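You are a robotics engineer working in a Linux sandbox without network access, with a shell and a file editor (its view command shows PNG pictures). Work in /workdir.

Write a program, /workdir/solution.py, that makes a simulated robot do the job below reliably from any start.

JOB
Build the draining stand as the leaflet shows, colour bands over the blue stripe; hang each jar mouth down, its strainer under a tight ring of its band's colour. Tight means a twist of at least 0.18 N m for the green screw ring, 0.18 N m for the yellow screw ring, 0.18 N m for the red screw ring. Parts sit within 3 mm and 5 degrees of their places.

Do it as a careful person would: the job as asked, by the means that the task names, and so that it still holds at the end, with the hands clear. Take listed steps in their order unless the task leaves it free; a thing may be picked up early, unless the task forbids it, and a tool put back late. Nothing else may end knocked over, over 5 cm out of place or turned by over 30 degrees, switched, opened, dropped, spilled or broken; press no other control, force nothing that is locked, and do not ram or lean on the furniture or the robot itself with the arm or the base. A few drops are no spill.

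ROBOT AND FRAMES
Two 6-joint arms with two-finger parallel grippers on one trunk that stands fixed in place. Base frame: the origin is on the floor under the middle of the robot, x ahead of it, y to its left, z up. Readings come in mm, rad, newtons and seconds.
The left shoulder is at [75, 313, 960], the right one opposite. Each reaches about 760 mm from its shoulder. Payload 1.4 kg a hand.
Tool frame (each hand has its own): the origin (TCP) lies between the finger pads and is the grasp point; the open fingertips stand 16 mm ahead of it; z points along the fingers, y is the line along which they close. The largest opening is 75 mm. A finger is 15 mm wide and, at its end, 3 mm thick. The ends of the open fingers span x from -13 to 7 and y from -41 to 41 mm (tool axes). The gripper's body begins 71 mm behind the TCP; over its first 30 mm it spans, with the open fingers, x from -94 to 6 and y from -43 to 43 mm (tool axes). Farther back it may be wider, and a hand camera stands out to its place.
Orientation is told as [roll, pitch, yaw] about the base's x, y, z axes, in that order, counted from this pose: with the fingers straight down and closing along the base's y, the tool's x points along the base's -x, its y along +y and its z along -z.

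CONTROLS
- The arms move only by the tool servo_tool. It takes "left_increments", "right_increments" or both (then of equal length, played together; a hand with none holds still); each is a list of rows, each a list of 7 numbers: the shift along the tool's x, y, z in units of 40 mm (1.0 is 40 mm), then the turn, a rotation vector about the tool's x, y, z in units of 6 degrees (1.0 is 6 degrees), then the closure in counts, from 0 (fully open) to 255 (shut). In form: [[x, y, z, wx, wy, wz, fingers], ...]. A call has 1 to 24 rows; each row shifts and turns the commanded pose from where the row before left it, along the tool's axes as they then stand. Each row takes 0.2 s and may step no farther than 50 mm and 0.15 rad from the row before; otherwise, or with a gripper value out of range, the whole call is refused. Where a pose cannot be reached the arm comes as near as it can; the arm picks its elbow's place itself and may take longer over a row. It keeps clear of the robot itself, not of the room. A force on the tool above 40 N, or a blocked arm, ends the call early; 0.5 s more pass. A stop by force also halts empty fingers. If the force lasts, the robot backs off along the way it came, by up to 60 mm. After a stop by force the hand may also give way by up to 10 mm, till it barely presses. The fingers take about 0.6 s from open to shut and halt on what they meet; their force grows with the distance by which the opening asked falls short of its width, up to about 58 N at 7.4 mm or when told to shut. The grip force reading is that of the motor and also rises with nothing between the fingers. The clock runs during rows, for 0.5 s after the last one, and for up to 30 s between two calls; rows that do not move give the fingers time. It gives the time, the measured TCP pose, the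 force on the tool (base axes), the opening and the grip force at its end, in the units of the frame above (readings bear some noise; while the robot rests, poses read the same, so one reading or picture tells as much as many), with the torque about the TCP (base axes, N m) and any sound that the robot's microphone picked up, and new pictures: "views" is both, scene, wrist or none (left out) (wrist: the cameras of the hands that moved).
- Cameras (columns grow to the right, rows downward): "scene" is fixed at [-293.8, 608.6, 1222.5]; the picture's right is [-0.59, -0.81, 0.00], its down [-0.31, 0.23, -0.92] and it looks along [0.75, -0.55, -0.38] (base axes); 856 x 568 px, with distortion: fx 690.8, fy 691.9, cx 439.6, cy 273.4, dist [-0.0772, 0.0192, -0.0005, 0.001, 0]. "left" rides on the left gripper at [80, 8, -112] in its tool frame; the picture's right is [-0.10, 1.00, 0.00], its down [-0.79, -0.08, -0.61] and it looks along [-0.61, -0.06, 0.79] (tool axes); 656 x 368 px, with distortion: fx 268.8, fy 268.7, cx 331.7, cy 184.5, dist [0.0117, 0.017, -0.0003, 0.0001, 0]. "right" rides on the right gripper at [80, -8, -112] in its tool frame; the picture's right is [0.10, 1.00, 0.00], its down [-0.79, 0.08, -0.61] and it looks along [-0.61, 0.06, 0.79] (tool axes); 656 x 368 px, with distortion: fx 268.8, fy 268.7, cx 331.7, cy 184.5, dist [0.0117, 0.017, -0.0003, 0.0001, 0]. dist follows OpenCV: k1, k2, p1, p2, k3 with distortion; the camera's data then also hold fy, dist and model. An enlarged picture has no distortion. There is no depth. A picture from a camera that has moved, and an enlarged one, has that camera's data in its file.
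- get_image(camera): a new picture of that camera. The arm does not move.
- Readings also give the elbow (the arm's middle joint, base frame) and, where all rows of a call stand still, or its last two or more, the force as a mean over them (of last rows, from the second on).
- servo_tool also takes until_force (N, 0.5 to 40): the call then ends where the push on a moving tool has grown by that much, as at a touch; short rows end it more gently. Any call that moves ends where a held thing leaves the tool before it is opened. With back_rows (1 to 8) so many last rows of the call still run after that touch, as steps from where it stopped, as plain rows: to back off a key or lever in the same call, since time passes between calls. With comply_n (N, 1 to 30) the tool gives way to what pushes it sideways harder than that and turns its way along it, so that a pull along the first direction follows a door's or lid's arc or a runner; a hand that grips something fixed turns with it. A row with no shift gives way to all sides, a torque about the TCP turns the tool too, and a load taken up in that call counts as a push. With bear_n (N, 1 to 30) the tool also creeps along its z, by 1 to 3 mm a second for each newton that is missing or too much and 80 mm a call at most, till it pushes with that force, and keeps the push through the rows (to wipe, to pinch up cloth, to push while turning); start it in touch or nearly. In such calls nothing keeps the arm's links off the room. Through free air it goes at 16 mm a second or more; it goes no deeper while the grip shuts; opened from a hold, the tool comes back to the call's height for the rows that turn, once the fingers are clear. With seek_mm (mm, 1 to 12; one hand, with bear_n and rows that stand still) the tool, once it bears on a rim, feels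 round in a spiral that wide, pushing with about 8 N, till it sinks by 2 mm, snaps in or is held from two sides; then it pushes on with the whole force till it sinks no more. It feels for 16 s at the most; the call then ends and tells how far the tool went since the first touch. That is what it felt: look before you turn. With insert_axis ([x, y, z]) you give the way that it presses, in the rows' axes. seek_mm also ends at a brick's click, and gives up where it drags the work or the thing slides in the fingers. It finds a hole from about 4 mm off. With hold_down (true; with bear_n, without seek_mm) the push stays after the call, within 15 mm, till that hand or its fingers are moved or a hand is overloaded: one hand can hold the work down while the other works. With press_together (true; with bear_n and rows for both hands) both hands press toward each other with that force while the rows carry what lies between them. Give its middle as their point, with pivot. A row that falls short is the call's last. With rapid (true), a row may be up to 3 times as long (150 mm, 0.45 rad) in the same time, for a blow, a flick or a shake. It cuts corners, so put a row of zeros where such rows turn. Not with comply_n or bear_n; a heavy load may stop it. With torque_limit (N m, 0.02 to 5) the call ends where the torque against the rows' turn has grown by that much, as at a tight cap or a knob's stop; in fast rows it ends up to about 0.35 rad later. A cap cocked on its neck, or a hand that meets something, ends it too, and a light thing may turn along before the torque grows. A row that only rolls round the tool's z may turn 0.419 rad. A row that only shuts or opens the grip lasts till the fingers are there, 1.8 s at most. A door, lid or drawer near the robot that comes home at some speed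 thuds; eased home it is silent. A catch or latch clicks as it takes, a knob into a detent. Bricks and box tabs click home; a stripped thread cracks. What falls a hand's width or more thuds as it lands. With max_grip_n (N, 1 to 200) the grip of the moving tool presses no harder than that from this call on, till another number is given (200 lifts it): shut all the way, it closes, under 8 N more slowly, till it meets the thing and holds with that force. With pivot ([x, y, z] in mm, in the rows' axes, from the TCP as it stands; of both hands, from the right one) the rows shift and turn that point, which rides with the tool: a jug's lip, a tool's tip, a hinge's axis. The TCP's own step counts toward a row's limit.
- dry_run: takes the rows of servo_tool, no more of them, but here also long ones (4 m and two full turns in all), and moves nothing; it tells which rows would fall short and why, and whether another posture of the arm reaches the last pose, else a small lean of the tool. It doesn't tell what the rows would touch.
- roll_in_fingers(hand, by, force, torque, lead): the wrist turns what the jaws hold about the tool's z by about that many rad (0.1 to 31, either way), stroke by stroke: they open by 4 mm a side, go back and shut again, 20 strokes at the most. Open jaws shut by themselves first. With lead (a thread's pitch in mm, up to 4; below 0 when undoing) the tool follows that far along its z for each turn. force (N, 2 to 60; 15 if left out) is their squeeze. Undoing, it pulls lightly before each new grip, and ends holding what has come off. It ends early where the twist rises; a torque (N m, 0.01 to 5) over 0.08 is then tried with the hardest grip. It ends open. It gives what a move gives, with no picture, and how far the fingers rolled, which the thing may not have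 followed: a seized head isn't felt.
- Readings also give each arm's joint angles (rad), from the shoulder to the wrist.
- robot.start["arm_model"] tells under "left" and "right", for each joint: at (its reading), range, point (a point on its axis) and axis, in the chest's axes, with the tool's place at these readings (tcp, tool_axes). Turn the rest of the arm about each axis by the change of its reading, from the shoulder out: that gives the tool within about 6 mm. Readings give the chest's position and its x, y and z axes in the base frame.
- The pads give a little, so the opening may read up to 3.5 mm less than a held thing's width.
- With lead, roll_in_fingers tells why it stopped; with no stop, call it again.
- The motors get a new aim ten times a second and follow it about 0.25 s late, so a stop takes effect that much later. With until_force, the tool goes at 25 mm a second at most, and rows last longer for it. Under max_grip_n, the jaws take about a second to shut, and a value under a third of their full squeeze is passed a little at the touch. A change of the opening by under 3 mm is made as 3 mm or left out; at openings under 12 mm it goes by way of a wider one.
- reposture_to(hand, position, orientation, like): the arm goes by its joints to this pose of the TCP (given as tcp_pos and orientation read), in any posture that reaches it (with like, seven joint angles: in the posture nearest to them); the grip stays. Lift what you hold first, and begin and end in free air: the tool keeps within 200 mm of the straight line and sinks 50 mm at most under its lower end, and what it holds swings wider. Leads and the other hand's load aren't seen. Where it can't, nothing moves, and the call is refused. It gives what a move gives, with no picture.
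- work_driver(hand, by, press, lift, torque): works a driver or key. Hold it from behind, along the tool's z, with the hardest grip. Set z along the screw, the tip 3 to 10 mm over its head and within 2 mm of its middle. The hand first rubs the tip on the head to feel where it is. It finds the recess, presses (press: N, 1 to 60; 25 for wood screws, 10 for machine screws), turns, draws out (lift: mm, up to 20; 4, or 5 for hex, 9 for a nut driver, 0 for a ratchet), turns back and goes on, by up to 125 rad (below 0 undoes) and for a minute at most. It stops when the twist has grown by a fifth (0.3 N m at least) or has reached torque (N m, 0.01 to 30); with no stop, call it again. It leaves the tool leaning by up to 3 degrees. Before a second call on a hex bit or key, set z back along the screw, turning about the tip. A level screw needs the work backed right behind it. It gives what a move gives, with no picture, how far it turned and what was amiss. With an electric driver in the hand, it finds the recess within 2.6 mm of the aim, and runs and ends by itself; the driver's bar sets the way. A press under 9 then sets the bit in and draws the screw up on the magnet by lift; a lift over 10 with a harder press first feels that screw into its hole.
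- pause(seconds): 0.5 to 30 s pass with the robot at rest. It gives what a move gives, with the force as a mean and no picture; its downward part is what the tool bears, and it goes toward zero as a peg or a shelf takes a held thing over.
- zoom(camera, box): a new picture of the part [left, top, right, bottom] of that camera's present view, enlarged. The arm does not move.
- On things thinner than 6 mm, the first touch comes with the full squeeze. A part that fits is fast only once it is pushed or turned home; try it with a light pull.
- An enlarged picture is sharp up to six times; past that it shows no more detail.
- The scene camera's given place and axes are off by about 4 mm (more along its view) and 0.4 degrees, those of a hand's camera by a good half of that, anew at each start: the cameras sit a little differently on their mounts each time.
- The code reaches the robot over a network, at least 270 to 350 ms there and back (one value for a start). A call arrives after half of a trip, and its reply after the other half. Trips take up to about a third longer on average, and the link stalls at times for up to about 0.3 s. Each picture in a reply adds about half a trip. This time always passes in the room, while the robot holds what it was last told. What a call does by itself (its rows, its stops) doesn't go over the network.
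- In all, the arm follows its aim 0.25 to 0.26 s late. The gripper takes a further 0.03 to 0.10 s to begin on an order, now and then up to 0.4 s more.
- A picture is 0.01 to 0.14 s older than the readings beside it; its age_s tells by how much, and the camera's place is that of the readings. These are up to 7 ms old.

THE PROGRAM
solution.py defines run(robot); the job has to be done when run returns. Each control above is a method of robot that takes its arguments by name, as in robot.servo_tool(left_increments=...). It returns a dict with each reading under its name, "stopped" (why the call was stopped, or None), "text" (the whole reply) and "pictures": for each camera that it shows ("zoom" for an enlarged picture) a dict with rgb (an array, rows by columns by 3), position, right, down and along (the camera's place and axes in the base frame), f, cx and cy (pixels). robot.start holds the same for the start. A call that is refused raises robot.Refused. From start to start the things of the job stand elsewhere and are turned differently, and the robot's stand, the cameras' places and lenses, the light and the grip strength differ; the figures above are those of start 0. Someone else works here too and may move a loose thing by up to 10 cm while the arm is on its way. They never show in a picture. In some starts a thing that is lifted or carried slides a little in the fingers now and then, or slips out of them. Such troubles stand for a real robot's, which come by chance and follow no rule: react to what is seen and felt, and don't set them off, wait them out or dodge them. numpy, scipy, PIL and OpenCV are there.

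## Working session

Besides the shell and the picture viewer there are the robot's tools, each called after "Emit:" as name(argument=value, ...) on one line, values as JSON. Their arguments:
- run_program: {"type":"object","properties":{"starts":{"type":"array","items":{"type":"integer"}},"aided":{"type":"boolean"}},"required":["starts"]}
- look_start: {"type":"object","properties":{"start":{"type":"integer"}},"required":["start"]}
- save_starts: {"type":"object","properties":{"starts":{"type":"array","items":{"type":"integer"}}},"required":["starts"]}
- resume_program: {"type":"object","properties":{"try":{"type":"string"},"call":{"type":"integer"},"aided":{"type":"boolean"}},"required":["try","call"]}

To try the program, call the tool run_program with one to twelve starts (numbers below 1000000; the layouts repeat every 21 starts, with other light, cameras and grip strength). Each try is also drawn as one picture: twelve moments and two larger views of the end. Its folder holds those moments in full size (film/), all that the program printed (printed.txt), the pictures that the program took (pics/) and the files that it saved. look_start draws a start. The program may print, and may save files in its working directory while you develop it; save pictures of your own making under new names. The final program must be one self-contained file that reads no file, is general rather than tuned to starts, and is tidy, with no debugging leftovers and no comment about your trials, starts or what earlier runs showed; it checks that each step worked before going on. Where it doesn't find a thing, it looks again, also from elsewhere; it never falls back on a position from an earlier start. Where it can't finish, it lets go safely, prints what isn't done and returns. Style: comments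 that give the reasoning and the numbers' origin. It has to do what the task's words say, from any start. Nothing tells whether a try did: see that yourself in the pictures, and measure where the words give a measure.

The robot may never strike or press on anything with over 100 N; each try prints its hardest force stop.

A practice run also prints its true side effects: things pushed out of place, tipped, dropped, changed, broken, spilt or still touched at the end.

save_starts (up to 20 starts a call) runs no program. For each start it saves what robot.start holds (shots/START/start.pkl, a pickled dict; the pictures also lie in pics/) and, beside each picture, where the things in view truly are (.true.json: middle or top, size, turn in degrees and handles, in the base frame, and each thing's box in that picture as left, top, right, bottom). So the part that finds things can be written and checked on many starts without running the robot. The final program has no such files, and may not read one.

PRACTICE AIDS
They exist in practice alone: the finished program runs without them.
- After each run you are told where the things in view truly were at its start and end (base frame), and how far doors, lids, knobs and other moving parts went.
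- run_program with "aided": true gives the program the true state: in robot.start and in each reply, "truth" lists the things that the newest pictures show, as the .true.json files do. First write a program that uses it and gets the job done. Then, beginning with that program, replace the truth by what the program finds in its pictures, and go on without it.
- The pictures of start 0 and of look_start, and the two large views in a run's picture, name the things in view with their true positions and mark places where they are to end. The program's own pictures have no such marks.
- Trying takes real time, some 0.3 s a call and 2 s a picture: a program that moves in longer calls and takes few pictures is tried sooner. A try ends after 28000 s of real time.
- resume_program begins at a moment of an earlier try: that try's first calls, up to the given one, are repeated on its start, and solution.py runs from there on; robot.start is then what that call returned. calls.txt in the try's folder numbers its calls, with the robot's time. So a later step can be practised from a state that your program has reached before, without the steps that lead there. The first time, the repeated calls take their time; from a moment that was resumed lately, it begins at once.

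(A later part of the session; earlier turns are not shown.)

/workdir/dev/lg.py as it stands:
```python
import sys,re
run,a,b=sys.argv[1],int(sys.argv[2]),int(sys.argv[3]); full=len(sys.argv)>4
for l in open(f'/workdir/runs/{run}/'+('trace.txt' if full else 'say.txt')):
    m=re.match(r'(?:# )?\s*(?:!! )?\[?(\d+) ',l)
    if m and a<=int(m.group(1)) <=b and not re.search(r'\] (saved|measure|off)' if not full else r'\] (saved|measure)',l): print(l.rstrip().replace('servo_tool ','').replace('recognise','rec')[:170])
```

Emit:
run_program(starts=[4,8,12,28,30,32,34,36,38,39,40,41], aided=true)

```text
start 4: the program ran to its end; ended at 1634 s after 952 calls; force stops 0; side effects: none; picture: runs/027_start4/film.png
truly, at the start (base frame, mm): drip dish middle [407.0, 143.0, 746.0], turned -100.0 degrees; holed bar middle [410.0, 530.0, 765.0], turned 0.0 degrees; stand leg middle [500.0, 420.0, 785.0], turned -90.0 degrees; stand leg middle [500.0, 360.0, 785.0], turned -90.0 degrees; sprouting jar middle [552.0, 212.0, 786.0], turned 34.0 degrees; mesh strainer middle [273.0, -58.0, 751.0], turned 131.0 degrees; sprouting jar middle [392.0, -89.0, 796.0], turned -151.0 degrees; mesh strainer middle [436.0, -373.0, 741.0], turned -150.0 degrees; sprouting jar middle [290.0, -132.0, 796.0], turned 175.0 degrees; mesh strainer middle [296.0, -228.0, 751.0], turned -143.0 degrees; green screw ring middle [538.0, 307.0, 751.0], turned 63.0 degrees; yellow screw ring middle [310.0, 420.0, 753.0], turned -90.0 degrees; red screw ring middle [400.0, 420.0, 753.0], turned -90.0 degrees; draining stand parts board middle [410.0, -170.0, 740.0], turned -90.0 degrees; draining stand parts board middle [410.0, 450.0, 748.0], turned -90.0 degrees
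truly, at the end (base frame, mm): drip dish middle [407.0, 143.0, 746.0], turned -100.0 degrees; holed bar middle [408.0, 143.0, 811.0], turned -100.0 degrees; stand leg middle [430.0, 265.0, 780.0], turned -100.0 degrees; stand leg middle [385.0, 21.0, 780.0], turned -100.0 degrees; sprouting jar middle [422.0, 215.0, 848.0], turned 93.0 degrees; mesh strainer middle [423.0, 215.0, 801.0], turned 104.0 degrees; sprouting jar middle [396.0, 70.0, 848.0], turned -24.0 degrees; mesh strainer middle [396.0, 71.0, 801.0], turned -13.0 degrees; sprouting jar middle [409.0, 143.0, 848.0], turned -60.0 degrees; mesh strainer middle [409.0, 143.0, 801.0], turned -146.0 degrees; green screw ring middle [422.0, 215.0, 800.0], turned 74.0 degrees; yellow screw ring middle [409.0, 143.0, 800.0], turned 100.0 degrees; red screw ring middle [396.0, 70.0, 800.0], turned 75.0 degrees; draining stand parts board middle [410.0, 450.0, 748.0], turned -90.0 degrees; draining stand parts board middle [410.0, -170.0, 740.0], turned -90.0 degrees
hang_jar: the jar isn't where it was
END [] 951 calls

start 8: the program ran to its end; ended at 2781 s after 1901 calls; force stops 0; side effects: jr strainer2 is still touched; picture: runs/027_start8/film.png
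truly, at the start (base frame, mm): drip dish middle [538.0, 42.0, 746.0], turned -94.0 degrees; holed bar middle [511.0, 448.0, 765.0], turned 1.0 degrees; stand leg middle [604.0, 340.0, 785.0], turned -89.0 degrees; stand leg middle [605.0, 280.0, 785.0], turned -89.0 degrees; sprouting jar middle [639.0, -201.0, 796.0], turned 98.0 degrees; mesh strainer middle [358.0, -262.0, 751.0], turned 42.0 degrees; sprouting jar middle [413.0, -53.0, 786.0], turned -115.0 degrees; mesh strainer middle [360.0, 85.0, 741.0], turned -155.0 degrees; sprouting jar middle [387.0, -153.0, 796.0], turned -128.0 degrees; mesh strainer middle [456.0, -226.0, 751.0], turned -91.0 degrees; green screw ring middle [419.0, 165.0, 743.0], turned 0.0 degrees; yellow screw ring middle [414.0, 335.0, 753.0], turned -89.0 degrees; red screw ring middle [504.0, 337.0, 753.0], turned -89.0 degrees; draining stand parts board middle [497.0, -269.0, 740.0], turned -95.0 degrees; draining stand parts board middle [513.0, 368.0, 748.0], turned -89.0 degrees
truly, at the end (base frame, mm): drip dish middle [538.0, 43.0, 746.0], turned -94.0 degrees; holed bar middle [538.0, 43.0, 811.0], turned -94.0 degrees; stand leg middle [530.0, -81.0, 780.0], turned 86.0 degrees; sprouting jar middle [639.0, -201.0, 796.0], turned 98.0 degrees; mesh strainer middle [432.0, -315.0, 842.0], turned -6.0 degrees; sprouting jar middle [432.0, -315.0, 796.0], turned -17.0 degrees; mesh strainer middle [460.0, -434.0, 741.0], turned 78.0 degrees; sprouting jar middle [387.0, -153.0, 796.0], turned -128.0 degrees; mesh strainer middle [434.0, -314.0, 870.0], turned -12.0 degrees; green screw ring middle [419.0, 165.0, 743.0], turned 0.0 degrees; yellow screw ring middle [455.0, 315.0, 753.0], turned -101.0 degrees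; red screw ring middle [432.0, -315.0, 849.0], turned -2.0 degrees; draining stand parts board middle [498.0, -269.0, 740.0], turned -95.0 degrees; napkin middle [681.0, -544.0, 757.0], its own corners [[789.0, -546.0, 741.0], [691.0, -508.0, 735.0], [571.0, -518.0, 736.0], [660.0, -602.0, 736.0]], 16% lying open
hang_jar: the ring isn't where it was
hang_jar: there is no room to turn the ring
hang_jar: the strainer isn't where it was
hang_jar: the right arm finds no free path
hang_jar: the strainer doesn't go in
hang_jar: stopped in row 11 (right hand): the held thing left the tool; the commanded pose is now the measured one
hang_jar: the strainer doesn't go in
hang_jar: the strainer doesn't go in
ABORT 1901

start 12: the program ran to its end; ended at 2000 s after 1248 calls; force stops 0; side effects: none; picture: runs/027_start12/film.png
truly, at the start (base frame, mm): drip dish middle [454.0, 142.0, 746.0], turned -82.0 degrees; holed bar middle [464.0, 542.0, 765.0], turned 2.0 degrees; stand leg middle [558.0, 436.0, 785.0], turned -88.0 degrees; stand leg middle [561.0, 376.0, 785.0], turned -88.0 degrees; sprouting jar middle [640.0, -217.0, 786.0], turned 10.0 degrees; mesh strainer middle [548.0, -169.0, 751.0], turned 87.0 degrees; sprouting jar middle [413.0, -382.0, 762.0], turned -9.0 degrees; mesh strainer middle [657.0, -361.0, 741.0], turned -99.0 degrees; sprouting jar middle [546.0, -75.0, 796.0], turned 52.0 degrees; mesh strainer middle [302.0, -143.0, 749.0], turned 155.0 degrees; green screw ring middle [330.0, 332.0, 751.0], turned 28.0 degrees; yellow screw ring middle [368.0, 428.0, 753.0], turned -88.0 degrees; red screw ring middle [458.0, 432.0, 753.0], turned -88.0 degrees; draining stand parts board middle [467.0, 462.0, 748.0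], turned -88.0 degrees; draining stand parts board middle [457.0, -170.0, 740.0], turned -91.0 degrees; napkin middle [631.0, -443.0, 757.0], its own corners [[739.0, -446.0, 741.0], [641.0, -408.0, 735.0], [521.0, -418.0, 736.0], [611.0, -502.0, 736.0]], 16% lying open
truly, at the end (base frame, mm): drip dish middle [454.0, 142.0, 746.0], turned -82.0 degrees; holed bar middle [455.0, 142.0, 811.0], turned -82.0 degrees; stand leg middle [471.0, 19.0, 780.0], turned -82.0 degrees; stand leg middle [439.0, 265.0, 780.0], turned -82.0 degrees; sprouting jar middle [447.0, 215.0, 848.0], turned 12.0 degrees; mesh strainer middle [466.0, 68.0, 801.0], turned 43.0 degrees; sprouting jar middle [466.0, 68.0, 848.0], turned 37.0 degrees; mesh strainer middle [457.0, 141.0, 801.0], turned -148.0 degrees; sprouting jar middle [457.0, 141.0, 848.0], turned 22.0 degrees; mesh strainer middle [447.0, 215.0, 801.0], turned -22.0 degrees; green screw ring middle [447.0, 215.0, 800.0], turned 158.0 degrees; yellow screw ring middle [457.0, 141.0, 800.0], turned -40.0 degrees; red screw ring middle [466.0, 68.0, 800.0], turned -47.0 degrees; draining stand parts board middle [467.0, 462.0, 748.0], turned -88.0 degrees
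hang_jar: the jar doesn't stand where it was put
hang_jar: the ring doesn't go in
hang_jar: the ring can't be put down from that grip
END [] 1247 calls

start 28: the program ran to its end; ended at 1514 s after 882 calls; force stops 0; side effects: none; picture: runs/027_start28/film.png
truly, at the start (base frame, mm): drip dish middle [491.0, 71.0, 746.0], turned -91.0 degrees; holed bar middle [460.0, 505.0, 765.0], turned -1.0 degrees; stand leg middle [547.0, 392.0, 785.0], turned -91.0 degrees; stand leg middle [546.0, 332.0, 785.0], turned -91.0 degrees; sprouting jar middle [610.0, 43.0, 786.0], turned 123.0 degrees; mesh strainer middle [310.0, -226.0, 751.0], turned 119.0 degrees; sprouting jar middle [647.0, -204.0, 762.0], turned 86.0 degrees; mesh strainer middle [368.0, -4.0, 741.0], turned 161.0 degrees; sprouting jar middle [494.0, -175.0, 796.0], turned 142.0 degrees; mesh strainer middle [408.0, -399.0, 748.0], turned -96.0 degrees; green screw ring middle [379.0, 262.0, 743.0], turned -41.0 degrees; yellow screw ring middle [357.0, 397.0, 753.0], turned -91.0 degrees; red screw ring middle [447.0, 395.0, 753.0], turned -91.0 degrees; draining stand parts board middle [458.0, 425.0, 748.0], turned -91.0 degrees; draining stand parts board middle [435.0, -256.0, 740.0], turned -91.0 degrees
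truly, at the end (base frame, mm): drip dish middle [491.0, 72.0, 746.0], turned -91.0 degrees; holed bar middle [492.0, 71.0, 811.0], turned -91.0 degrees; stand leg middle [488.0, -52.0, 780.0], turned -91.0 degrees; stand leg middle [494.0, 195.0, 780.0], turned -91.0 degrees; sprouting jar middle [391.0, -212.0, 796.0], turned 122.0 degrees; mesh strainer middle [492.0, 70.0, 801.0], turned 124.0 degrees; sprouting jar middle [491.0, 70.0, 848.0], turned -74.0 degrees; mesh strainer middle [492.0, -4.0, 801.0], turned -137.0 degrees; sprouting jar middle [492.0, -4.0, 848.0], turned -124.0 degrees; mesh strainer middle [408.0, -400.0, 748.0], turned -96.0 degrees; green screw ring middle [379.0, 262.0, 743.0], turned -41.0 degrees; yellow screw ring middle [491.0, 70.0, 800.0], turned 56.0 degrees; red screw ring middle [492.0, -4.0, 800.0], turned 21.0 degrees; draining stand parts board middle [458.0, 425.0, 748.0], turned -91.0 degrees; draining stand parts board middle [435.0, -256.0, 740.0], turned -91.0 degrees
hang_jar: the strainer is out of reach
inspect: the capped jar isn't where it was
hang_jar: the strainer is out of reach
hang_jar: the strainer is out of reach
END ['the green jar'] 881 calls

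start 30: the program ran to its end; ended at 1539 s after 950 calls; force stops 0; side effects: none; picture: runs/027_start30/film.png
truly, at the start (base frame, mm): drip dish middle [490.0, 140.0, 746.0], turned -90.0 degrees; holed bar middle [456.0, 564.0, 765.0], turned 6.0 degrees; stand leg middle [557.0, 464.0, 785.0], turned -84.0 degrees; stand leg middle [563.0, 404.0, 785.0], turned -84.0 degrees; sprouting jar middle [535.0, -85.0, 796.0], turned -44.0 degrees; mesh strainer middle [621.0, -82.0, 751.0], turned 19.0 degrees; sprouting jar middle [373.0, -33.0, 796.0], turned -175.0 degrees; mesh strainer middle [321.0, 152.0, 741.0], turned -40.0 degrees; sprouting jar middle [409.0, -348.0, 762.0], turned 0.0 degrees; mesh strainer middle [314.0, 72.0, 741.0], turned 89.0 degrees; green screw ring middle [604.0, 184.0, 743.0], turned 40.0 degrees; yellow screw ring middle [368.0, 445.0, 753.0], turned -84.0 degrees; red screw ring middle [457.0, 454.0, 753.0], turned -84.0 degrees; draining stand parts board middle [464.0, 485.0, 748.0], turned -84.0 degrees; draining stand parts board middle [493.0, -155.0, 740.0], turned -91.0 degrees; napkin middle [631.0, -444.0, 757.0], its own corners [[739.0, -446.0, 741.0], [641.0, -408.0, 735.0], [521.0, -418.0, 736.0], [610.0, -502.0, 736.0]], 16% lying open
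truly, at the end (base frame, mm): drip dish middle [490.0, 140.0, 746.0], turned -90.0 degrees; holed bar middle [491.0, 139.0, 811.0], turned -90.0 degrees; stand leg middle [490.0, 16.0, 780.0], turned -90.0 degrees; stand leg middle [490.0, 264.0, 780.0], turned -90.0 degrees; sprouting jar middle [491.0, 213.0, 848.0], turned 69.0 degrees; mesh strainer middle [491.0, 212.0, 801.0], turned 125.0 degrees; sprouting jar middle [491.0, 139.0, 848.0], turned -84.0 degrees; mesh strainer middle [492.0, 65.0, 801.0], turned -42.0 degrees; sprouting jar middle [492.0, 64.0, 848.0], turned -60.0 degrees; mesh strainer middle [492.0, 139.0, 801.0], turned 124.0 degrees; green screw ring middle [491.0, 213.0, 800.0], turned 147.0 degrees; yellow screw ring middle [491.0, 139.0, 800.0], turned 56.0 degrees; red screw ring middle [492.0, 64.0, 800.0], turned 47.0 degrees; draining stand parts board middle [464.0, 485.0, 748.0], turned -84.0 degrees
END [] 949 calls

start 32: the program ran to its end; ended at 1678 s after 1079 calls; force stops 0; side effects: none; picture: runs/027_start32/film.png
truly, at the start (base frame, mm): drip dish middle [483.0, 50.0, 746.0], turned -83.0 degrees; holed bar middle [455.0, 466.0, 765.0], turned -2.0 degrees; stand leg middle [540.0, 353.0, 785.0], turned -92.0 degrees; stand leg middle [538.0, 293.0, 785.0], turned -92.0 degrees; sprouting jar middle [611.0, -70.0, 786.0], turned 12.0 degrees; mesh strainer middle [406.0, -442.0, 748.0], turned 134.0 degrees; sprouting jar middle [527.0, -316.0, 796.0], turned -34.0 degrees; mesh strainer middle [465.0, -216.0, 751.0], turned 162.0 degrees; sprouting jar middle [323.0, -186.0, 796.0], turned 17.0 degrees; mesh strainer middle [320.0, -255.0, 751.0], turned -80.0 degrees; green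 screw ring middle [363.0, 282.0, 753.0], turned -114.0 degrees; yellow screw ring middle [350.0, 360.0, 753.0], turned -92.0 degrees; red screw ring middle [440.0, 357.0, 753.0], turned -92.0 degrees; draining stand parts board middle [460.0, -294.0, 740.0], turned -86.0 degrees; draining stand parts board middle [451.0, 386.0, 748.0], turned -92.0 degrees
truly, at the end (base frame, mm): drip dish middle [483.0, 50.0, 746.0], turned -82.0 degrees; holed bar middle [484.0, 49.0, 811.0], turned -83.0 degrees; stand leg middle [500.0, -73.0, 780.0], turned -82.0 degrees; stand leg middle [468.0, 173.0, 780.0], turned -82.0 degrees; sprouting jar middle [475.0, 122.0, 848.0], turned 95.0 degrees; mesh strainer middle [476.0, 122.0, 801.0], turned 43.0 degrees; sprouting jar middle [486.0, 49.0, 848.0], turned -92.0 degrees; mesh strainer middle [495.0, -25.0, 801.0], turned 98.0 degrees; sprouting jar middle [495.0, -25.0, 848.0], turned 176.0 degrees; mesh strainer middle [486.0, 49.0, 801.0], turned 96.0 degrees; green screw ring middle [475.0, 122.0, 800.0], turned 133.0 degrees; yellow screw ring middle [486.0, 49.0, 800.0], turned 144.0 degrees; red screw ring middle [495.0, -25.0, 800.0], turned -148.0 degrees; draining stand parts board middle [451.0, 386.0, 748.0], turned -92.0 degrees; draining stand parts board middle [460.0, -294.0, 740.0], turned -86.0 degrees
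END [] 1078 calls

start 34: the program ran to its end; ended at 2506 s after 1393 calls; force stops 0; side effects: none; picture: runs/027_start34/film.png
truly, at the start (base frame, mm): drip dish middle [492.0, 85.0, 746.0], turned -91.0 degrees; holed bar middle [449.0, 485.0, 765.0], turned 7.0 degrees; stand leg middle [552.0, 388.0, 785.0], turned -83.0 degrees; stand leg middle [560.0, 328.0, 785.0], turned -83.0 degrees; sprouting jar middle [666.0, -142.0, 763.0], turned 92.0 degrees; mesh strainer middle [387.0, 144.0, 741.0], turned 55.0 degrees; sprouting jar middle [407.0, -238.0, 796.0], turned 132.0 degrees; mesh strainer middle [339.0, -34.0, 741.0], turned 66.0 degrees; sprouting jar middle [597.0, 1.0, 786.0], turned -5.0 degrees; mesh strainer middle [424.0, -386.0, 749.0], turned -72.0 degrees; green screw ring middle [418.0, 275.0, 753.0], turned 98.0 degrees; yellow screw ring middle [364.0, 364.0, 753.0], turned -83.0 degrees; red screw ring middle [453.0, 375.0, 753.0], turned -83.0 degrees; draining stand parts board middle [459.0, 406.0, 748.0], turned -83.0 degrees; draining stand parts board middle [461.0, -240.0, 740.0], turned -84.0 degrees
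truly, at the end (base frame, mm): drip dish middle [492.0, 85.0, 746.0], turned -91.0 degrees; holed bar middle [493.0, 85.0, 811.0], turned -91.0 degrees; stand leg middle [494.0, 209.0, 780.0], turned -91.0 degrees; stand leg middle [490.0, -39.0, 780.0], turned -91.0 degrees; sprouting jar middle [391.0, -196.0, 796.0], turned 25.0 degrees; sprouting jar middle [493.0, 10.0, 848.0], turned -54.0 degrees; mesh strainer middle [493.0, 9.0, 801.0], turned 93.0 degrees; sprouting jar middle [597.0, 1.0, 786.0], turned -5.0 degrees; mesh strainer middle [423.0, -384.0, 751.0], turned -65.0 degrees; yellow screw ring middle [364.0, 364.0, 753.0], turned -83.0 degrees; red screw ring middle [493.0, 10.0, 800.0], turned -47.0 degrees; draining stand parts board middle [459.0, 406.0, 748.0], turned -83.0 degrees; draining stand parts board middle [461.0, -240.0, 740.0], turned -84.0 degrees
hang_jar: the jar has moved
hang_jar: the jar isn't where it was
hang_jar: the strainer doesn't go in
hang_jar: the jar has moved
hang_jar: the strainer doesn't sit in its place
hang_jar: the strainer doesn't sit in its place
hang_jar: the ring doesn't sit in its place
hang_jar: the strainer isn't where it was
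hang_jar: the strainer isn't where it was
hang_jar: the strainer is out of reach
hang_jar: the strainer is out of reach
hang_jar: the strainer is out of reach
hang_jar: the strainer is out of reach
END ['the green jar', 'the yellow jar'] 1392 calls

start 36: the program ran to its end; ended at 1864 s after 1101 calls; force stops 0; side effects: none; picture: runs/027_start36/film.png
truly, at the start (base frame, mm): drip dish middle [511.0, 174.0, 746.0], turned -84.0 degrees; holed bar middle [502.0, 610.0, 765.0], turned 10.0 degrees; stand leg middle [609.0, 516.0, 785.0], turned -80.0 degrees; stand leg middle [619.0, 457.0, 785.0], turned -80.0 degrees; sprouting jar middle [662.0, 263.0, 786.0], turned -33.0 degrees; mesh strainer middle [381.0, 148.0, 741.0], turned 109.0 degrees; sprouting jar middle [388.0, -252.0, 796.0], turned -138.0 degrees; mesh strainer middle [383.0, -80.0, 747.0], turned 9.0 degrees; sprouting jar middle [562.0, -363.0, 762.0], turned -178.0 degrees; mesh strainer middle [566.0, -225.0, 751.0], turned -175.0 degrees; green screw ring middle [393.0, 250.0, 743.0], turned 149.0 degrees; yellow screw ring middle [421.0, 485.0, 753.0], turned -80.0 degrees; red screw ring middle [510.0, 500.0, 753.0], turned -80.0 degrees; draining stand parts board middle [537.0, -157.0, 740.0], turned -95.0 degrees; draining stand parts board middle [515.0, 531.0, 748.0], turned -80.0 degrees
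truly, at the end (base frame, mm): drip dish middle [511.0, 174.0, 746.0], turned -84.0 degrees; holed bar middle [511.0, 174.0, 811.0], turned -84.0 degrees; stand leg middle [523.0, 51.0, 780.0], turned -84.0 degrees; stand leg middle [499.0, 298.0, 780.0], turned -84.0 degrees; sprouting jar middle [503.0, 248.0, 848.0], turned -179.0 degrees; mesh strainer middle [518.0, 101.0, 801.0], turned 174.0 degrees; sprouting jar middle [511.0, 173.0, 848.0], turned -103.0 degrees; mesh strainer middle [504.0, 248.0, 801.0], turned -46.0 degrees; sprouting jar middle [518.0, 100.0, 848.0], turned 165.0 degrees; mesh strainer middle [511.0, 172.0, 801.0], turned 21.0 degrees; green screw ring middle [503.0, 248.0, 800.0], turned 133.0 degrees; yellow screw ring middle [511.0, 173.0, 800.0], turned -41.0 degrees; red screw ring middle [518.0, 100.0, 800.0], turned 116.0 degrees; draining stand parts board middle [515.0, 531.0, 748.0], turned -80.0 degrees
END [] 1100 calls

start 38: the program ran to its end; ended at 1740 s after 1112 calls; force stops 0; side effects: none; picture: runs/027_start38/film.png
truly, at the start (base frame, mm): drip dish middle [527.0, 44.0, 746.0], turned -86.0 degrees; holed bar middle [535.0, 455.0, 765.0], turned -9.0 degrees; stand leg middle [607.0, 332.0, 785.0], turned -99.0 degrees; stand leg middle [598.0, 273.0, 785.0], turned -99.0 degrees; sprouting jar middle [643.0, 53.0, 786.0], turned 70.0 degrees; mesh strainer middle [586.0, -171.0, 751.0], turned -22.0 degrees; sprouting jar middle [381.0, -160.0, 796.0], turned 142.0 degrees; mesh strainer middle [418.0, -283.0, 751.0], turned 29.0 degrees; sprouting jar middle [743.0, -246.0, 762.0], turned 95.0 degrees; mesh strainer middle [420.0, 40.0, 741.0], turned -121.0 degrees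; green screw ring middle [381.0, 296.0, 753.0], turned 72.0 degrees; yellow screw ring middle [419.0, 361.0, 753.0], turned -99.0 degrees; red screw ring middle [508.0, 347.0, 753.0], turned -99.0 degrees; draining stand parts board middle [523.0, 376.0, 748.0], turned -99.0 degrees; draining stand parts board middle [523.0, -270.0, 740.0], turned -89.0 degrees
truly, at the end (base frame, mm): drip dish middle [526.0, 44.0, 746.0], turned -87.0 degrees; holed bar middle [526.0, 44.0, 811.0], turned -87.0 degrees; stand leg middle [533.0, -80.0, 780.0], turned -86.0 degrees; stand leg middle [518.0, 168.0, 780.0], turned -86.0 degrees; sprouting jar middle [524.0, 45.0, 848.0], turned -31.0 degrees; mesh strainer middle [521.0, 119.0, 801.0], turned -43.0 degrees; sprouting jar middle [531.0, -30.0, 848.0], turned 39.0 degrees; mesh strainer middle [531.0, -30.0, 801.0], turned 14.0 degrees; sprouting jar middle [521.0, 119.0, 848.0], turned 42.0 degrees; mesh strainer middle [525.0, 45.0, 801.0], turned 175.0 degrees; green screw ring middle [521.0, 119.0, 800.0], turned -133.0 degrees; yellow screw ring middle [524.0, 45.0, 800.0], turned 105.0 degrees; red screw ring middle [531.0, -30.0, 800.0], turned 37.0 degrees; draining stand parts board middle [523.0, 376.0, 748.0], turned -99.0 degrees
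hang_jar: the ring isn't where it was
END [] 1111 calls

start 39: the program ran to its end; ended at 1590 s after 983 calls; force stops 0; side effects: none; picture: runs/027_start39/film.png
truly, at the start (base frame, mm): drip dish middle [488.0, 44.0, 746.0], turned -88.0 degrees; holed bar middle [484.0, 451.0, 765.0], turned -13.0 degrees; stand leg middle [547.0, 324.0, 785.0], turned -103.0 degrees; stand leg middle [533.0, 265.0, 785.0], turned -103.0 degrees; sprouting jar middle [611.0, -9.0, 786.0], turned -122.0 degrees; mesh strainer middle [536.0, -168.0, 751.0], turned -114.0 degrees; sprouting jar middle [411.0, -240.0, 796.0], turned 17.0 degrees; mesh strainer middle [312.0, -56.0, 741.0], turned 173.0 degrees; sprouting jar middle [426.0, -333.0, 796.0], turned -51.0 degrees; mesh strainer middle [356.0, -431.0, 751.0], turned 147.0 degrees; green screw ring middle [331.0, 43.0, 743.0], turned -113.0 degrees; yellow screw ring middle [362.0, 367.0, 753.0], turned -103.0 degrees; red screw ring middle [449.0, 347.0, 753.0], turned -103.0 degrees; draining stand parts board middle [466.0, 373.0, 748.0], turned -103.0 degrees; draining stand parts board middle [471.0, -294.0, 740.0], turned -87.0 degrees
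truly, at the end (base frame, mm): drip dish middle [488.0, 44.0, 746.0], turned -88.0 degrees; holed bar middle [488.0, 43.0, 811.0], turned -88.0 degrees; stand leg middle [492.0, -80.0, 780.0], turned -88.0 degrees; stand leg middle [483.0, 168.0, 780.0], turned -88.0 degrees; sprouting jar middle [484.0, 117.0, 848.0], turned -154.0 degrees; mesh strainer middle [491.0, -31.0, 801.0], turned 121.0 degrees; sprouting jar middle [487.0, 43.0, 848.0], turned 24.0 degrees; mesh strainer middle [488.0, 43.0, 801.0], turned 153.0 degrees; sprouting jar middle [491.0, -32.0, 848.0], turned 154.0 degrees; mesh strainer middle [484.0, 117.0, 801.0], turned 103.0 degrees; green screw ring middle [484.0, 117.0, 800.0], turned 29.0 degrees; yellow screw ring middle [487.0, 43.0, 800.0], turned 17.0 degrees; red screw ring middle [491.0, -32.0, 800.0], turned -126.0 degrees; draining stand parts board middle [466.0, 373.0, 748.0], turned -103.0 degrees; draining stand parts board middle [471.0, -293.0, 740.0], turned -87.0 degrees
END [] 982 calls

start 40: the program ran to its end; ended at 1824 s after 1066 calls; force stops 0; side effects: none; picture: runs/027_start40/film.png
truly, at the start (base frame, mm): drip dish middle [469.0, 142.0, 746.0], turned -83.0 degrees; holed bar middle [458.0, 544.0, 765.0], turned -2.0 degrees; stand leg middle [544.0, 431.0, 785.0], turned -92.0 degrees; stand leg middle [542.0, 371.0, 785.0], turned -92.0 degrees; sprouting jar middle [601.0, 6.0, 786.0], turned 147.0 degrees; mesh strainer middle [476.0, -265.0, 751.0], turned -179.0 degrees; sprouting jar middle [685.0, -167.0, 762.0], turned 97.0 degrees; mesh strainer middle [345.0, -44.0, 751.0], turned 47.0 degrees; sprouting jar middle [574.0, -270.0, 796.0], turned -94.0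 degrees; mesh strainer middle [313.0, -234.0, 749.0], turned 75.0 degrees; green screw ring middle [320.0, 352.0, 753.0], turned 34.0 degrees; yellow screw ring middle [354.0, 437.0, 753.0], turned -92.0 degrees; red screw ring middle [444.0, 434.0, 753.0], turned -92.0 degrees; draining stand parts board middle [455.0, 464.0, 748.0], turned -92.0 degrees; draining stand parts board middle [467.0, -162.0, 740.0], turned -89.0 degrees; napkin middle [631.0, -443.0, 757.0], its own corners [[739.0, -446.0, 741.0], [641.0, -408.0, 735.0], [521.0, -418.0, 736.0], [611.0, -502.0, 736.0]], 16% lying open
truly, at the end (base frame, mm): drip dish middle [469.0, 142.0, 746.0], turned -83.0 degrees; holed bar middle [470.0, 142.0, 811.0], turned -83.0 degrees; stand leg middle [484.0, 19.0, 780.0], turned -83.0 degrees; stand leg middle [454.0, 265.0, 780.0], turned -83.0 degrees; sprouting jar middle [460.0, 214.0, 848.0], turned -47.0 degrees; mesh strainer middle [471.0, 141.0, 801.0], turned -43.0 degrees; sprouting jar middle [471.0, 141.0, 848.0], turned 66.0 degrees; mesh strainer middle [480.0, 68.0, 801.0], turned -96.0 degrees; sprouting jar middle [479.0, 68.0, 848.0], turned 171.0 degrees; mesh strainer middle [461.0, 214.0, 801.0], turned 154.0 degrees; green screw ring middle [460.0, 214.0, 800.0], turned -93.0 degrees; yellow screw ring middle [471.0, 141.0, 800.0], turned 46.0 degrees; red screw ring middle [479.0, 68.0, 800.0], turned -51.0 degrees; draining stand parts board middle [455.0, 464.0, 748.0], turned -92.0 degrees
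truly, parts that move: pizza box right back ear turns from 90 (shut) to 0 (open) degrees: 0 at the start, 0 to 0 on the way, 0 at the end; pizza box right lid wing turns from 90 (shut) to 0 (open) degrees: 0 at the start, 0 to 0 on the way, 0 at the end; pizza box right side turns from 90 (shut) to 0 (open) degrees: 0 at the start, 0 to 0 on the way, 0 at the end
hang_jar: the jar doesn't stand where it was put
hang_jar: the jar has moved
END [] 1065 calls

start 41: the program ran to its end; ended at 1812 s after 1098 calls; force stops 0; side effects: none; picture: runs/027_start41/film.png
truly, at the start (base frame, mm): drip dish middle [420.0, 42.0, 746.0], turned -94.0 degrees; holed bar middle [412.0, 442.0, 765.0], turned 0.0 degrees; stand leg middle [502.0, 332.0, 785.0], turned -90.0 degrees; stand leg middle [502.0, 272.0, 785.0], turned -90.0 degrees; sprouting jar middle [628.0, -367.0, 762.0], turned 105.0 degrees; mesh strainer middle [260.0, -5.0, 741.0], turned 33.0 degrees; sprouting jar middle [490.0, -375.0, 796.0], turned -9.0 degrees; mesh strainer middle [281.0, -359.0, 751.0], turned -128.0 degrees; sprouting jar middle [258.0, -214.0, 796.0], turned 7.0 degrees; mesh strainer middle [409.0, -416.0, 751.0], turned -179.0 degrees; green screw ring middle [306.0, 101.0, 743.0], turned 51.0 degrees; yellow screw ring middle [312.0, 331.0, 753.0], turned -90.0 degrees; red screw ring middle [402.0, 332.0, 753.0], turned -90.0 degrees; draining stand parts board middle [396.0, -287.0, 740.0], turned -84.0 degrees; draining stand parts board middle [412.0, 362.0, 748.0], turned -90.0 degrees; draining stand leaflet middle [747.0, 19.0, 868.0], turned -87.0 degrees
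truly, at the end (base frame, mm): drip dish middle [420.0, 42.0, 746.0], turned -94.0 degrees; holed bar middle [421.0, 41.0, 811.0], turned -94.0 degrees; stand leg middle [411.0, -82.0, 780.0], turned -94.0 degrees; stand leg middle [430.0, 165.0, 780.0], turned -94.0 degrees; sprouting jar middle [427.0, 114.0, 848.0], turned 21.0 degrees; mesh strainer middle [416.0, -31.0, 801.0], turned -36.0 degrees; sprouting jar middle [422.0, 41.0, 848.0], turned -112.0 degrees; mesh strainer middle [428.0, 114.0, 801.0], turned -19.0 degrees; sprouting jar middle [416.0, -32.0, 848.0], turned 33.0 degrees; mesh strainer middle [422.0, 42.0, 801.0], turned 34.0 degrees; green screw ring middle [427.0, 114.0, 800.0], turned -108.0 degrees; yellow screw ring middle [422.0, 41.0, 800.0], turned 38.0 degrees; red screw ring middle [416.0, -32.0, 800.0], turned -15.0 degrees; draining stand parts board middle [412.0, 362.0, 748.0], turned -90.0 degrees; draining stand parts board middle [396.0, -287.0, 740.0], turned -84.0 degrees
hang_jar: the strainer isn't where it was
hang_jar: the jar has slid in the fingers
hang_jar: the jar isn't where it was
END [] 1097 calls
```

```bash
cd /workdir/dev; grep -n "XX\|stock\|seek" ../runs/027_start28/say.txt | cut -c1-420; echo; python lg.py 027_start28 780 890 | head -60
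```

```text
1:[20 58s] stock [('dish', 'whi', [496, 73, 735]), ('bar', 'woo', [462, 507, 765]), ('ring', 'gre', [383, 263, 743]), ('ring', 'yel', [360, 399, 753]), ('ring', 'red', [450, 397, 753]), ('leg', 'woo', [549, 335, 785]), ('leg', 'woo', [550, 395, 785]), ('jar', 'jad', [616, 46, 786]), ('jar', 'jad', [500, -174, 796]), ('stra', 'ste', [316, -226, 752]), ('stra', 'ste', [373, -3, 742])] {'green': -74.0, 'yellow': 0.0, 'r
4:[26 100s] seek jar 0.46 [ 655. -203.  763.] [(0.46, array([ 653., -202.,  763.]))]
6:[32 118s] seek strainer 0.43 [ 419. -399.  742.] [(0.7, array([ 414., -392.,  741.]))]
253:[779 1316s] XX draw_in Mishap('the strainer is out of reach')
261:[783 1325s] XX draw_in Mishap('the strainer is out of reach')
269:[786 1330s] XX draw_in Mishap('the strainer is out of reach')
277:[789 1336s] XX draw_in Mishap('the strainer is out of reach')
285:[792 1341s] XX draw_in Mishap('the strainer is out of reach')
293:[795 1346s] XX draw_in Mishap('the strainer is out of reach')
301:[798 1352s] XX draw_in Mishap('the strainer is out of reach')
308:[808 1371s] XX inspect Lost("the capped jar isn't where it was")
328:[823 1401s] XX draw_in Mishap('the strainer is out of reach')
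336:[826 1408s] XX draw_in Mishap('the strainer is out of reach')
344:[829 1414s] XX draw_in Mishap('the strainer is out of reach')
352:[832 1420s] XX draw_in Mishap('the strainer is out of reach')
360:[835 1425s] XX draw_in Mishap('the strainer is out of reach')
368:[838 1431s] XX draw_in Mishap('the strainer is out of reach')
376:[841 1436s] XX draw_in Mishap('the strainer is out of reach')
394:[850 1449s] XX draw_in Mishap('the strainer is out of reach')
402:[853 1458s] XX draw_in Mishap('the strainer is out of reach')
410:[856 1463s] XX draw_in Mishap('the strainer is out of reach')
418:[859 1468s] XX draw_in Mishap('the strainer is out of reach')
426:[863 1476s] XX draw_in Mishap('the strainer is out of reach')
434:[866 1481s] XX draw_in Mishap('the strainer is out of reach')
442:[869 1487s] XX draw_in Mishap('the strainer is out of reach')

[783 1325s] >> hang_jar green
[783 1325s] >> cap_jar green
[783 1325s] >> put strainer
[783 1325s] ways inf inf
[783 1325s] >> draw_in strainer
[783 1325s] XX draw_in Mishap('the strainer is out of reach')
[783 1325s] >> recover the strainer is out of reach
[786 1330s] >> hang_jar green
[786 1330s] >> cap_jar green
[786 1330s] >> put strainer
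[786 1330s] ways inf inf
[786 1330s] >> draw_in strainer
[786 1330s] XX draw_in Mishap('the strainer is out of reach')
[786 1330s] >> recover the strainer is out of reach
[789 1336s] >> hang_jar green
[789 1336s] >> cap_jar green
[789 1336s] >> put strainer
[789 1336s] ways inf inf
[789 1336s] >> draw_in strainer
[789 1336s] XX draw_in Mishap('the strainer is out of reach')
[789 1336s] >> recover the strainer is out of reach
[792 1341s] >> hang_jar green
[792 1341s] >> cap_jar green
[792 1341s] >> put strainer
[792 1341s] ways inf inf
[792 1341s] >> draw_in strainer
[792 1341s] XX draw_in Mishap('the strainer is out of reach')
[792 1341s] >> recover the strainer is out of reach
[795 1346s] >> hang_jar green
[795 1346s] >> cap_jar green
[795 1346s] >> put strainer
[795 1346s] ways inf inf
[795 1346s] >> draw_in strainer
[795 1346s] XX draw_in Mishap('the strainer is out of reach')
[795 1346s] >> recover the strainer is out of reach
[798 1352s] >> hang_jar green
[798 1352s] >> cap_jar green
[798 1352s] >> put strainer
[798 1352s] ways inf inf
[798 1352s] >> draw_in strainer
[798 1352s] XX draw_in Mishap('the strainer is out of reach')
[798 1352s] >> recover the strainer is out of reach
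[801 1358s] >> inspect
[801 1358s] >> views_of
[808 1371s] rec bar [497.  73. 811.] merit 0.49 [-0.1  0.5  0.2  0.  -0.   0.5]
[808 1371s] rec capped jar [498.   0. 847.] merit 0.38 [-1.1 -1.8 -0.1 -0.  -0.  -0. ]
[808 1371s] XX inspect Lost("the capped jar isn't where it was")
[808 1371s] >> recover the capped jar isn't where it was
[811 1378s] >> views_of
[817 1388s] rec capped jar [498.   0. 847.] merit 0.47 [ 0.2 -2.  -0.1  0.   0.  -0. ]
[817 1388s] >> inspect
[817 1388s] >> views_of
[823 1401s] rec bar [497.  73. 811.] merit 0.70 [-0.3  1.5  1.1 -0.   0.  -0. ]
[823 1401s] rec capped jar [498.  -2. 847.] merit 0.46 [-0.6  1.4 -1.  -0.  -0.  -0. ]
[823 1401s] rec capped jar [497.  73. 848.] merit 0.43 [-0.7 -0.3 -0.   0.  -0.  -0.2]
[823 1401s] >> hang_jar red
[823 1401s] >> hang_jar yellow
[823 1401s] >> hang_jar green
[823 1401s] >> cap_jar green
[823 1401s] >> put strainer
```

```bash
cd /workdir/dev; cat src/80_planning.py
```

```text
# ----------------------------------------------------------------------------------------------------------------
# Planning: ways to hold a part, postures that reach it and paths that keep clear of everything.
# ----------------------------------------------------------------------------------------------------------------

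TRUNK, UNKNOWN = Thing("trunk", np.eye(4)), Thing("unknown", pose(TABLE * UP))
RISE = 65.0  # the hand comes down from this high, which brings the finger tips over a standing jar
FAR = 45.0  # gaps wider than this aren't worked out
ROOM = 28.0  # kept on the way: the arm cuts corners by up to 15 mm and hangs up to 10 mm low
BRINK = 60.0  # nothing is put down or worked on nearer than this to the table's edge
GUARD = 20.0  # the robot holds an arm back that comes this near to an arm
PARKED = {"left": np.array([55, -25, 125, 65, 0, 0]) * DEG, "right": np.array([-55, -25, 125, 65, 0, 0]) * DEG}


class Grips:
    """Ways to hold a part: the tool's pose in the part's frame, the width between the pads, the opening on the way
    in, and a cost for those that hold it less well or are awkward."""

    def __init__(self, kind, poses, widths, openings, costs):
        self.kind, self.poses, self.widths, self.openings, self.costs = kind, poses, widths, openings, costs

    def __getitem__(self, which):
        return Grips(self.kind, self.poses[which], self.widths[which], self.openings[which], self.costs[which])

    def __len__(self):
        return len(self.costs)

    def cost(self):
        return self.costs.min(initial=np.inf)

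    def best(self):
        return self[self.costs.argmin()]


def pinches(kind, *places):
    """Each place is (point, the axis along which the fingers close, width, how far toward the tips the point lies,
    the fingers' room a side on the way in, cost). The hand may come from any side about the closing axis."""
    rows = []
    for point, axis, width, depth, room, cost in places:
        for flip, tilt in itertools.product((0,) if SHAPES[kind].round else (0, np.pi), np.arange(0, 360, 6) * DEG):
            closing = turn(2, flip + np.pi / 2 * (axis == 0))
            # The narrow end of a finger is centred on x = 2.
            T = pose(point, DOWN) @ closing @ turn(1, tilt) @ pose((-2, 0, -depth))
            rows.append((T, width, min(width + 2 * room, WIDEST), cost))
    grips = Grips(kind, *map(np.array, zip(*rows)))
    centres, radii = hand_balls(grips.poses, grips.openings)
    return grips[(SHAPES[kind].distance(centres) - radii).min(-1) > 2.5]


BODY_PINCHES = [((0, 0, z), 1, 2 * JAR_RADIUS, 2, 9.5, 0) for z in (15, -8, -30)]
GRIPS = {
    "leg": pinches("leg", ((0, 0, 16), 0, 10, 4, 10, 0), ((0, 0, -22), 0, 10, 6, 10, 0.3),
                   ((0, 0, 12), 1, 50, 13.5, 8, 0.8), ((0, 0, 12), 1, 50, 15.5, 8, 1.2)),
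    # The bar is too wide for the hand, so it is taken by a web between two holes, or by the rail beside one.
    "bar": pinches("bar", *[((x, 0, 0), 0, 27, depth, 13, cost) for x in (-37, 37) for depth, cost in ((9, 0), (15, 1))],
                   *[((0, y, 0), 1, 13.5, depth, 13, cost) for y in (-30.5, 30.5) for depth, cost in ((9, 0.3), (15, 1))]),
    "ring": pinches("ring", ((0, 0, 0), 1, 46, 12, 8, 0), ((0, 0, 2), 1, 46, 12, 8, 0.2)),
    # Only the very tips hold a strainer's flange, so that they stay above the jar's rim until the plug is in.
    "strainer": pinches("strainer", ((0, 0, 5.5), 1, 38, 13, 8, 0), ((0, 0, -2), 1, 32, 12, 9, 1)),
    "jar": pinches("jar", *BODY_PINCHES, ((0, 0, 44), 1, 2 * NECK_RADIUS, 10, 8, 0.4)),
    "capped jar": pinches("capped jar", *BODY_PINCHES, ((0, 0, RING_HOME), 1, 46, 12, 8, 0.3)),
}


def grip_in_use(arm):
    """The grip that the arm has now, as a set of one."""
    opening = min(arm.held_width + 12, WIDEST)
    return Grips(arm.held.kind, inverse(arm.held.pose)[None], *np.array([[arm.held_width], [opening], [0.0]]))


def twins(kind, T, step=10):
    """The poses in which a part looks just as it does at T."""
    spins = np.arange(0, 360, step if SHAPES[kind].round else 180 if kind == "leg" else 360)
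    return T @ turn(2, spins * DEG)


def ball_gaps(a, b):
    """The least gap between two sets of balls."""
    (centres_a, radii_a), (centres_b, radii_b) = a, b
    squares = ((centres_a ** 2).sum(-1)[..., :, None] + (centres_b ** 2).sum(-1)[..., None, :]
               - 2 * centres_a @ np.swapaxes(centres_b, -1, -2))
    return (np.sqrt(np.abs(squares)) - radii_a[:, None] - radii_b).min((-1, -2))


def gaps(arm, angles, widths, things, loaded=False):
    """For each posture, the gaps to the table, to the arm's own upper part, to the trunk and to each thing."""
    centres, radii = arm.balls(angles, widths, loaded)
    upper, hand = len(LINK_BALLS[0]), sum(map(len, LINK_BALLS))
    radii = radii + 3 * (radii > 12)  # the bulky parts are known less well than the fingers
    found = [(centres[..., 2] - radii).min(-1) - TABLE,
             ball_gaps((centres[:, :upper], radii[:upper]), (centres[:, hand::3], radii[hand::3])) - GUARD - arm.shyness]
    centres, radii = centres[:, upper - 1:], np.broadcast_to(radii[upper - 1:], centres[:, upper - 1:, 0].shape)
    for thing in [TRUNK] + [thing for thing in things if thing.holder is not arm]:
        points, bulk = local(thing.place(), centres), radii + arm.shyness * (thing is TRUNK)
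        corners = thing.shape.corners
        near = np.maximum(points - corners.max(0), corners.min(0) - points).max(-1) < bulk + FAR
        gap = np.full(near.shape, FAR)
        gap[near] = thing.shape.distance(points[near]) - bulk[near]
        found.append(gap.min(-1))
    return np.minimum(np.stack(found, -1), FAR)


def usable(arm, grips, T, things, rise=RISE):
    """Those of the grips with which the arm can come straight down to a part at T from rise mm above, and go back up.
    Each is turned to its handiest twin, and what is awkward about it is added to its cost."""
    spins, things = twins(grips.kind, np.eye(4)), things + [Thing(grips.kind, T)]
    tools = T @ spins[:, None] @ grips.poses
    at = np.nonzero(tools[..., 2, 2] < 0.35)
    centres, radii = hand_balls(tools[at], grips.openings[at[1]])
    keep = ((centres[..., 2] - radii).min(-1) > TABLE) & (leeway(arm.angles_for(tools[at])) > 0)
    at = at[0][keep], at[1][keep]
    cost = 0.4 * (1 + tools[at][:, 2, 2])
    for height in (0, rise, rise / 2, rise / 5):
        angles = arm.angles_for(shifted(tools[at], height * UP))
        room = leeway(angles)
        gap = np.vstack([gaps(arm, np.nan_to_num(angles[i:i + 200]), grips.openings[at[1][i:i + 200]], things)
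                         for i in range(0, max(len(angles), 1), 200)])
        cost += 0.3 * ramp(room, 15 * DEG, 0) + 0.5 * np.exp(-np.maximum(gap, 0) / 4).sum(-1)
        keep = (room > 0) & (gap.min(-1) > (8 if height == rise else 0.8))
        at, cost = (at[0][keep], at[1][keep]), cost[keep]
    costs = np.full(tools.shape[:2], np.inf)
    costs[at] = cost
    poses, costs = spins[costs.argmin(0)] @ grips.poses, grips.costs + costs.min(0)
    return Grips(grips.kind, poses, grips.widths, grips.openings, costs)[np.isfinite(costs)]


def free_spots(table, things, taker, giver, radius):
    """Places on the table or a board where one arm can put a part of this radius down for the other, best first. At
    340 mm from its foot an arm stands upright over a part with the most room in all its joints. Well inside the
    table's edge, a part that tips over or slips out stays on the table."""
    spots = np.c_[tuple(grid(np.arange(200, 620, 15), np.arange(-600, 601, 15), (0,)))]
    spots[:, 2] = ground(things, spots)
    inside = -table.distance(spots)
    room = inside - BRINK
    for thing in [TRUNK] + things:
        if thing.holder is None:
            corners = carry(thing.pose, thing.shape.corners)
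            away = Convex([(x, y, z) for x, y, _ in corners for z in (-1e4, 1e4)]).distance(spots)
            # The hand's bulk begins 45 mm up, so low things may be nearer than tall ones, or the dish that gets tall.
            low = corners[:, 2].max() < TABLE + 45 and thing.kind != "dish"
            if thing.kind == "board":
                room = np.minimum(room, np.abs(away) - min(radius, 50) - 5)
            else:
                room = np.minimum(room, away + 55 * low - 65 - 0.7 * radius)
    out = {arm: norm((spots - FOOT[arm.hand])[:, :2]) for arm in (taker, giver)}
    worth = (np.minimum(room, 35) / 60 + np.minimum(inside, 160) / 120 - np.abs(out[taker] - 340) / 120
             - np.maximum(out[giver] - 400, 0) / 150)
    worth[room < 0] = -np.inf
    found = []
    while np.isfinite(worth.max()) and len(found) < 8:
        found.append(spots[worth.argmax()])
        worth[norm(spots - found[-1]) < 50] = -np.inf
    return found


def plan_handover(giver, taker, grips, things, random, roll=0.0):
    """The giver's posture and the taker's grip for passing a part on in the air, or None. The taker comes in along
    its fingers; the giver can still roll by so much, and leaves along its own."""
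    part = giver.held
    spins = twins(part.kind, np.eye(4), 15)
    which = np.tile(np.arange(len(grips)), len(spins))
    poses = (spins[:, None] @ grips.poses).reshape(-1, 4, 4)
    rolls = turn(2, np.linspace(0, roll, 1 + int(roll / 0.7)))
    centres, radii = hand_balls(inverse(part.pose) @ rolls, grip_in_use(giver).openings[0])
    givers_hand = centres.reshape(-1, 3), np.tile(radii, len(rolls))
    room = np.full(len(poses), FAR)
    for back, i in itertools.product((0, 15, 40), range(0, len(poses), 50)):
        some = slice(i, i + 50)
        centres, radii = hand_balls(poses[some] @ pose(-back * UP), grips.openings[which[some]])
        room[some] = np.minimum(room[some], ball_gaps((centres, radii), givers_hand))
        room[some][(part.shape.distance(centres) - radii).min(-1) < 2] = 0
    free = np.flatnonzero(room > 5)
    if not len(free):
        return None
    tools = pose(random.uniform((280, -130, 900), (520, 130, 1100), (12000, 3)), Rotation.random(12000, random).as_matrix())
    moves = np.vstack([rolls, pose(-RISE * UP) @ rolls[[0, -1]]])
    ease = leeway(giver.angles_for(tools[:, None] @ moves)).min(-1)
    pick, grip = random.choice(np.flatnonzero(ease > 0), 20000), random.choice(free, 20000)
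    takes = tools[pick] @ part.pose @ poses[grip]
    ease = np.min([ease[pick]] + [leeway(taker.angles_for(takes @ T)) for T in (np.eye(4), pose(-RISE * UP))], 0)
    cost = (grips.costs[which[grip]] + 2 * ramp(ease, 20 * DEG, 0) + 2 * ramp(room[grip], 40, 0)
            + (tools[pick, 2, 3] - TABLE) / 500 + 0.5 * ramp(tools[pick, 0, 3], 400, 280))  # low, and well over the table
    for i in np.argsort(np.where(ease > 0, cost, np.inf))[:min(200, (ease > 0).sum())]:
        gives = giver.angles_for(tools[pick[i]] @ moves)
        comes = taker.angles_for(takes[i] @ np.array([np.eye(4), pose(-RISE * UP)]))
        if min(gaps(giver, gives, WIDEST, things, True).min(), gaps(taker, comes, WIDEST, [t for t in things if t is not part]).min()) > ROOM:
            centres, radii = taker.balls(comes[0], WIDEST)
            if ball_gaps(giver.balls(gives, WIDEST), (centres[radii > 30], radii[radii > 30])).min() > 40:
                chosen = grips[which[grip[i]]]
                chosen.poses = poses[grip[i]]
                return gives[0], chosen
    return None


def path_length(angles):
    """How far the hand travels over each step; a turn counts as the way of a point 300 mm from it."""
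    tools = links(angles)[3]
    steps = difference(tools[:-1], tools[1:])
    return np.maximum(norm(steps[:, :3]), 300 * norm(steps[:, 3:]))


def plan_path(arm, goal, things, other, random):
    """Corners of a path in joint space from the arm's posture to the goal; None if there is none. Of all the straight
    pieces between some handy postures, only those on the shortest way so far are checked."""
    others_balls = other.balls(other.angles, other.width)

    def slack(angles):
        apart = ball_gaps(arm.balls(angles, arm.width, True), others_balls) - GUARD - arm.shyness
        return np.minimum(gaps(arm, angles, arm.width, things, True).min(-1), apart)

    ends = np.array([arm.angles, goal])
    end_slack, end_tools = slack(ends), links(ends)[3]

    def clear(angles):
        away = norm(links(angles)[3][:, None, :3, 3] - end_tools[:, :3, 3])
        return slack(angles) > np.minimum(ROOM, (end_slack - 2 + 0.25 * away).min(-1))

    lifted = [solve_angles(shifted(end_tools, height * UP)) for height in (40, 90)]
    leaning = [ends + np.array([0, -2, 1, 0, 0, 0]) * k * DEG for k in (4, 9, 16)]
    mixed = ends[0] + random.uniform(-0.2, 1.2, (60, 6)) * (goal - ends[0]) + random.normal(0, 0.25, (60, 6))
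    nodes = np.vstack([*lifted, *leaning, mixed - np.array([0, 0.3, 0, 0, 0, 0]), PARKED[arm.hand]])
    nodes = nodes[leeway(nodes) > 0]
    nodes = np.vstack([ends, nodes[clear(nodes)]])
    lengths = norm((nodes[:, None] - nodes) * [3, 3, 2.5, 1.5, 1.2, 0.8]) + 0.15
    checked = set()
    while len(checked) < 400:
        before = dijkstra(lengths, indices=1, return_predecessors=True)[1]
        if before[0] < 0:
            break
        way = [0]
        while way[-1] != 1:
            way.append(before[way[-1]])
        for a, b in zip(way, way[1:]):
            if (a, b) not in checked:
                checked.add((a, b))
                if not clear(np.linspace(nodes[a], nodes[b], 3 + int(lengths[a, b] * 12))).all():
                    lengths[a, b] = lengths[b, a] = np.inf
                    break
        else:
            return nodes[way]
    return None


def vantage(arm, marks, things, busy, random, distances=(170, 450), across=None):
    """A posture from which the arm's camera sees the marks well, or None. It keeps clear of the other arm in each of
    its busy postures, and looks across the given line of sight if it can."""
    count, middle = 12000, marks.mean(0)
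    heading, dip = random.uniform(0, 2 * np.pi, count), random.uniform(15, 80, count) * DEG
    distance = random.uniform(*distances, count)
    # The marks should show 15 degrees above the picture's middle, where the fingers are out of the way.
    cameras = (pose(middle) @ turn(2, heading) @ turn(1, np.pi / 2 + dip) @ pose(-distance[:, None] * UP)
               @ turn(2, random.uniform(0, 2 * np.pi, count)) @ turn(0, -15 * DEG))
    angles = arm.angles_for(cameras @ inverse(arm.lens))
    worth = -distance / 150 - np.abs(dip - 45 * DEG) - 0.1 * norm(angles - arm.angles)
    if across is not None:
        worth += 1.5 * norm(cross(unit(middle - cameras[:, :3, 3]), across))
    reachable, free = np.flatnonzero(leeway(angles) > 3 * DEG), []
    for some in np.array_split(reachable[np.argsort(-worth[reachable])], 1 + len(reachable) // 200):
        if len(some) and len(free) < 40:
            room = gaps(arm, angles[some], WIDEST, things + [UNKNOWN], True).min(-1)
            for balls in busy:
                room = np.minimum(room, ball_gaps(arm.balls(angles[some], WIDEST, True), balls) - GUARD - arm.shyness - 5)
            free += some[room > ROOM][:40].tolist()
    for i in free:
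        eye = cameras[i, :3, 3]
        hidden = [thing.shape.hides(local(thing.place(), eye), local(thing.place(), marks), 3) for thing in things]
        worth[i] -= 4 * np.any(hidden + [behind(balls, eye, marks) for balls in busy], 0).mean()
    return angles[max(free, key=lambda i: worth[i])] if free else None
```

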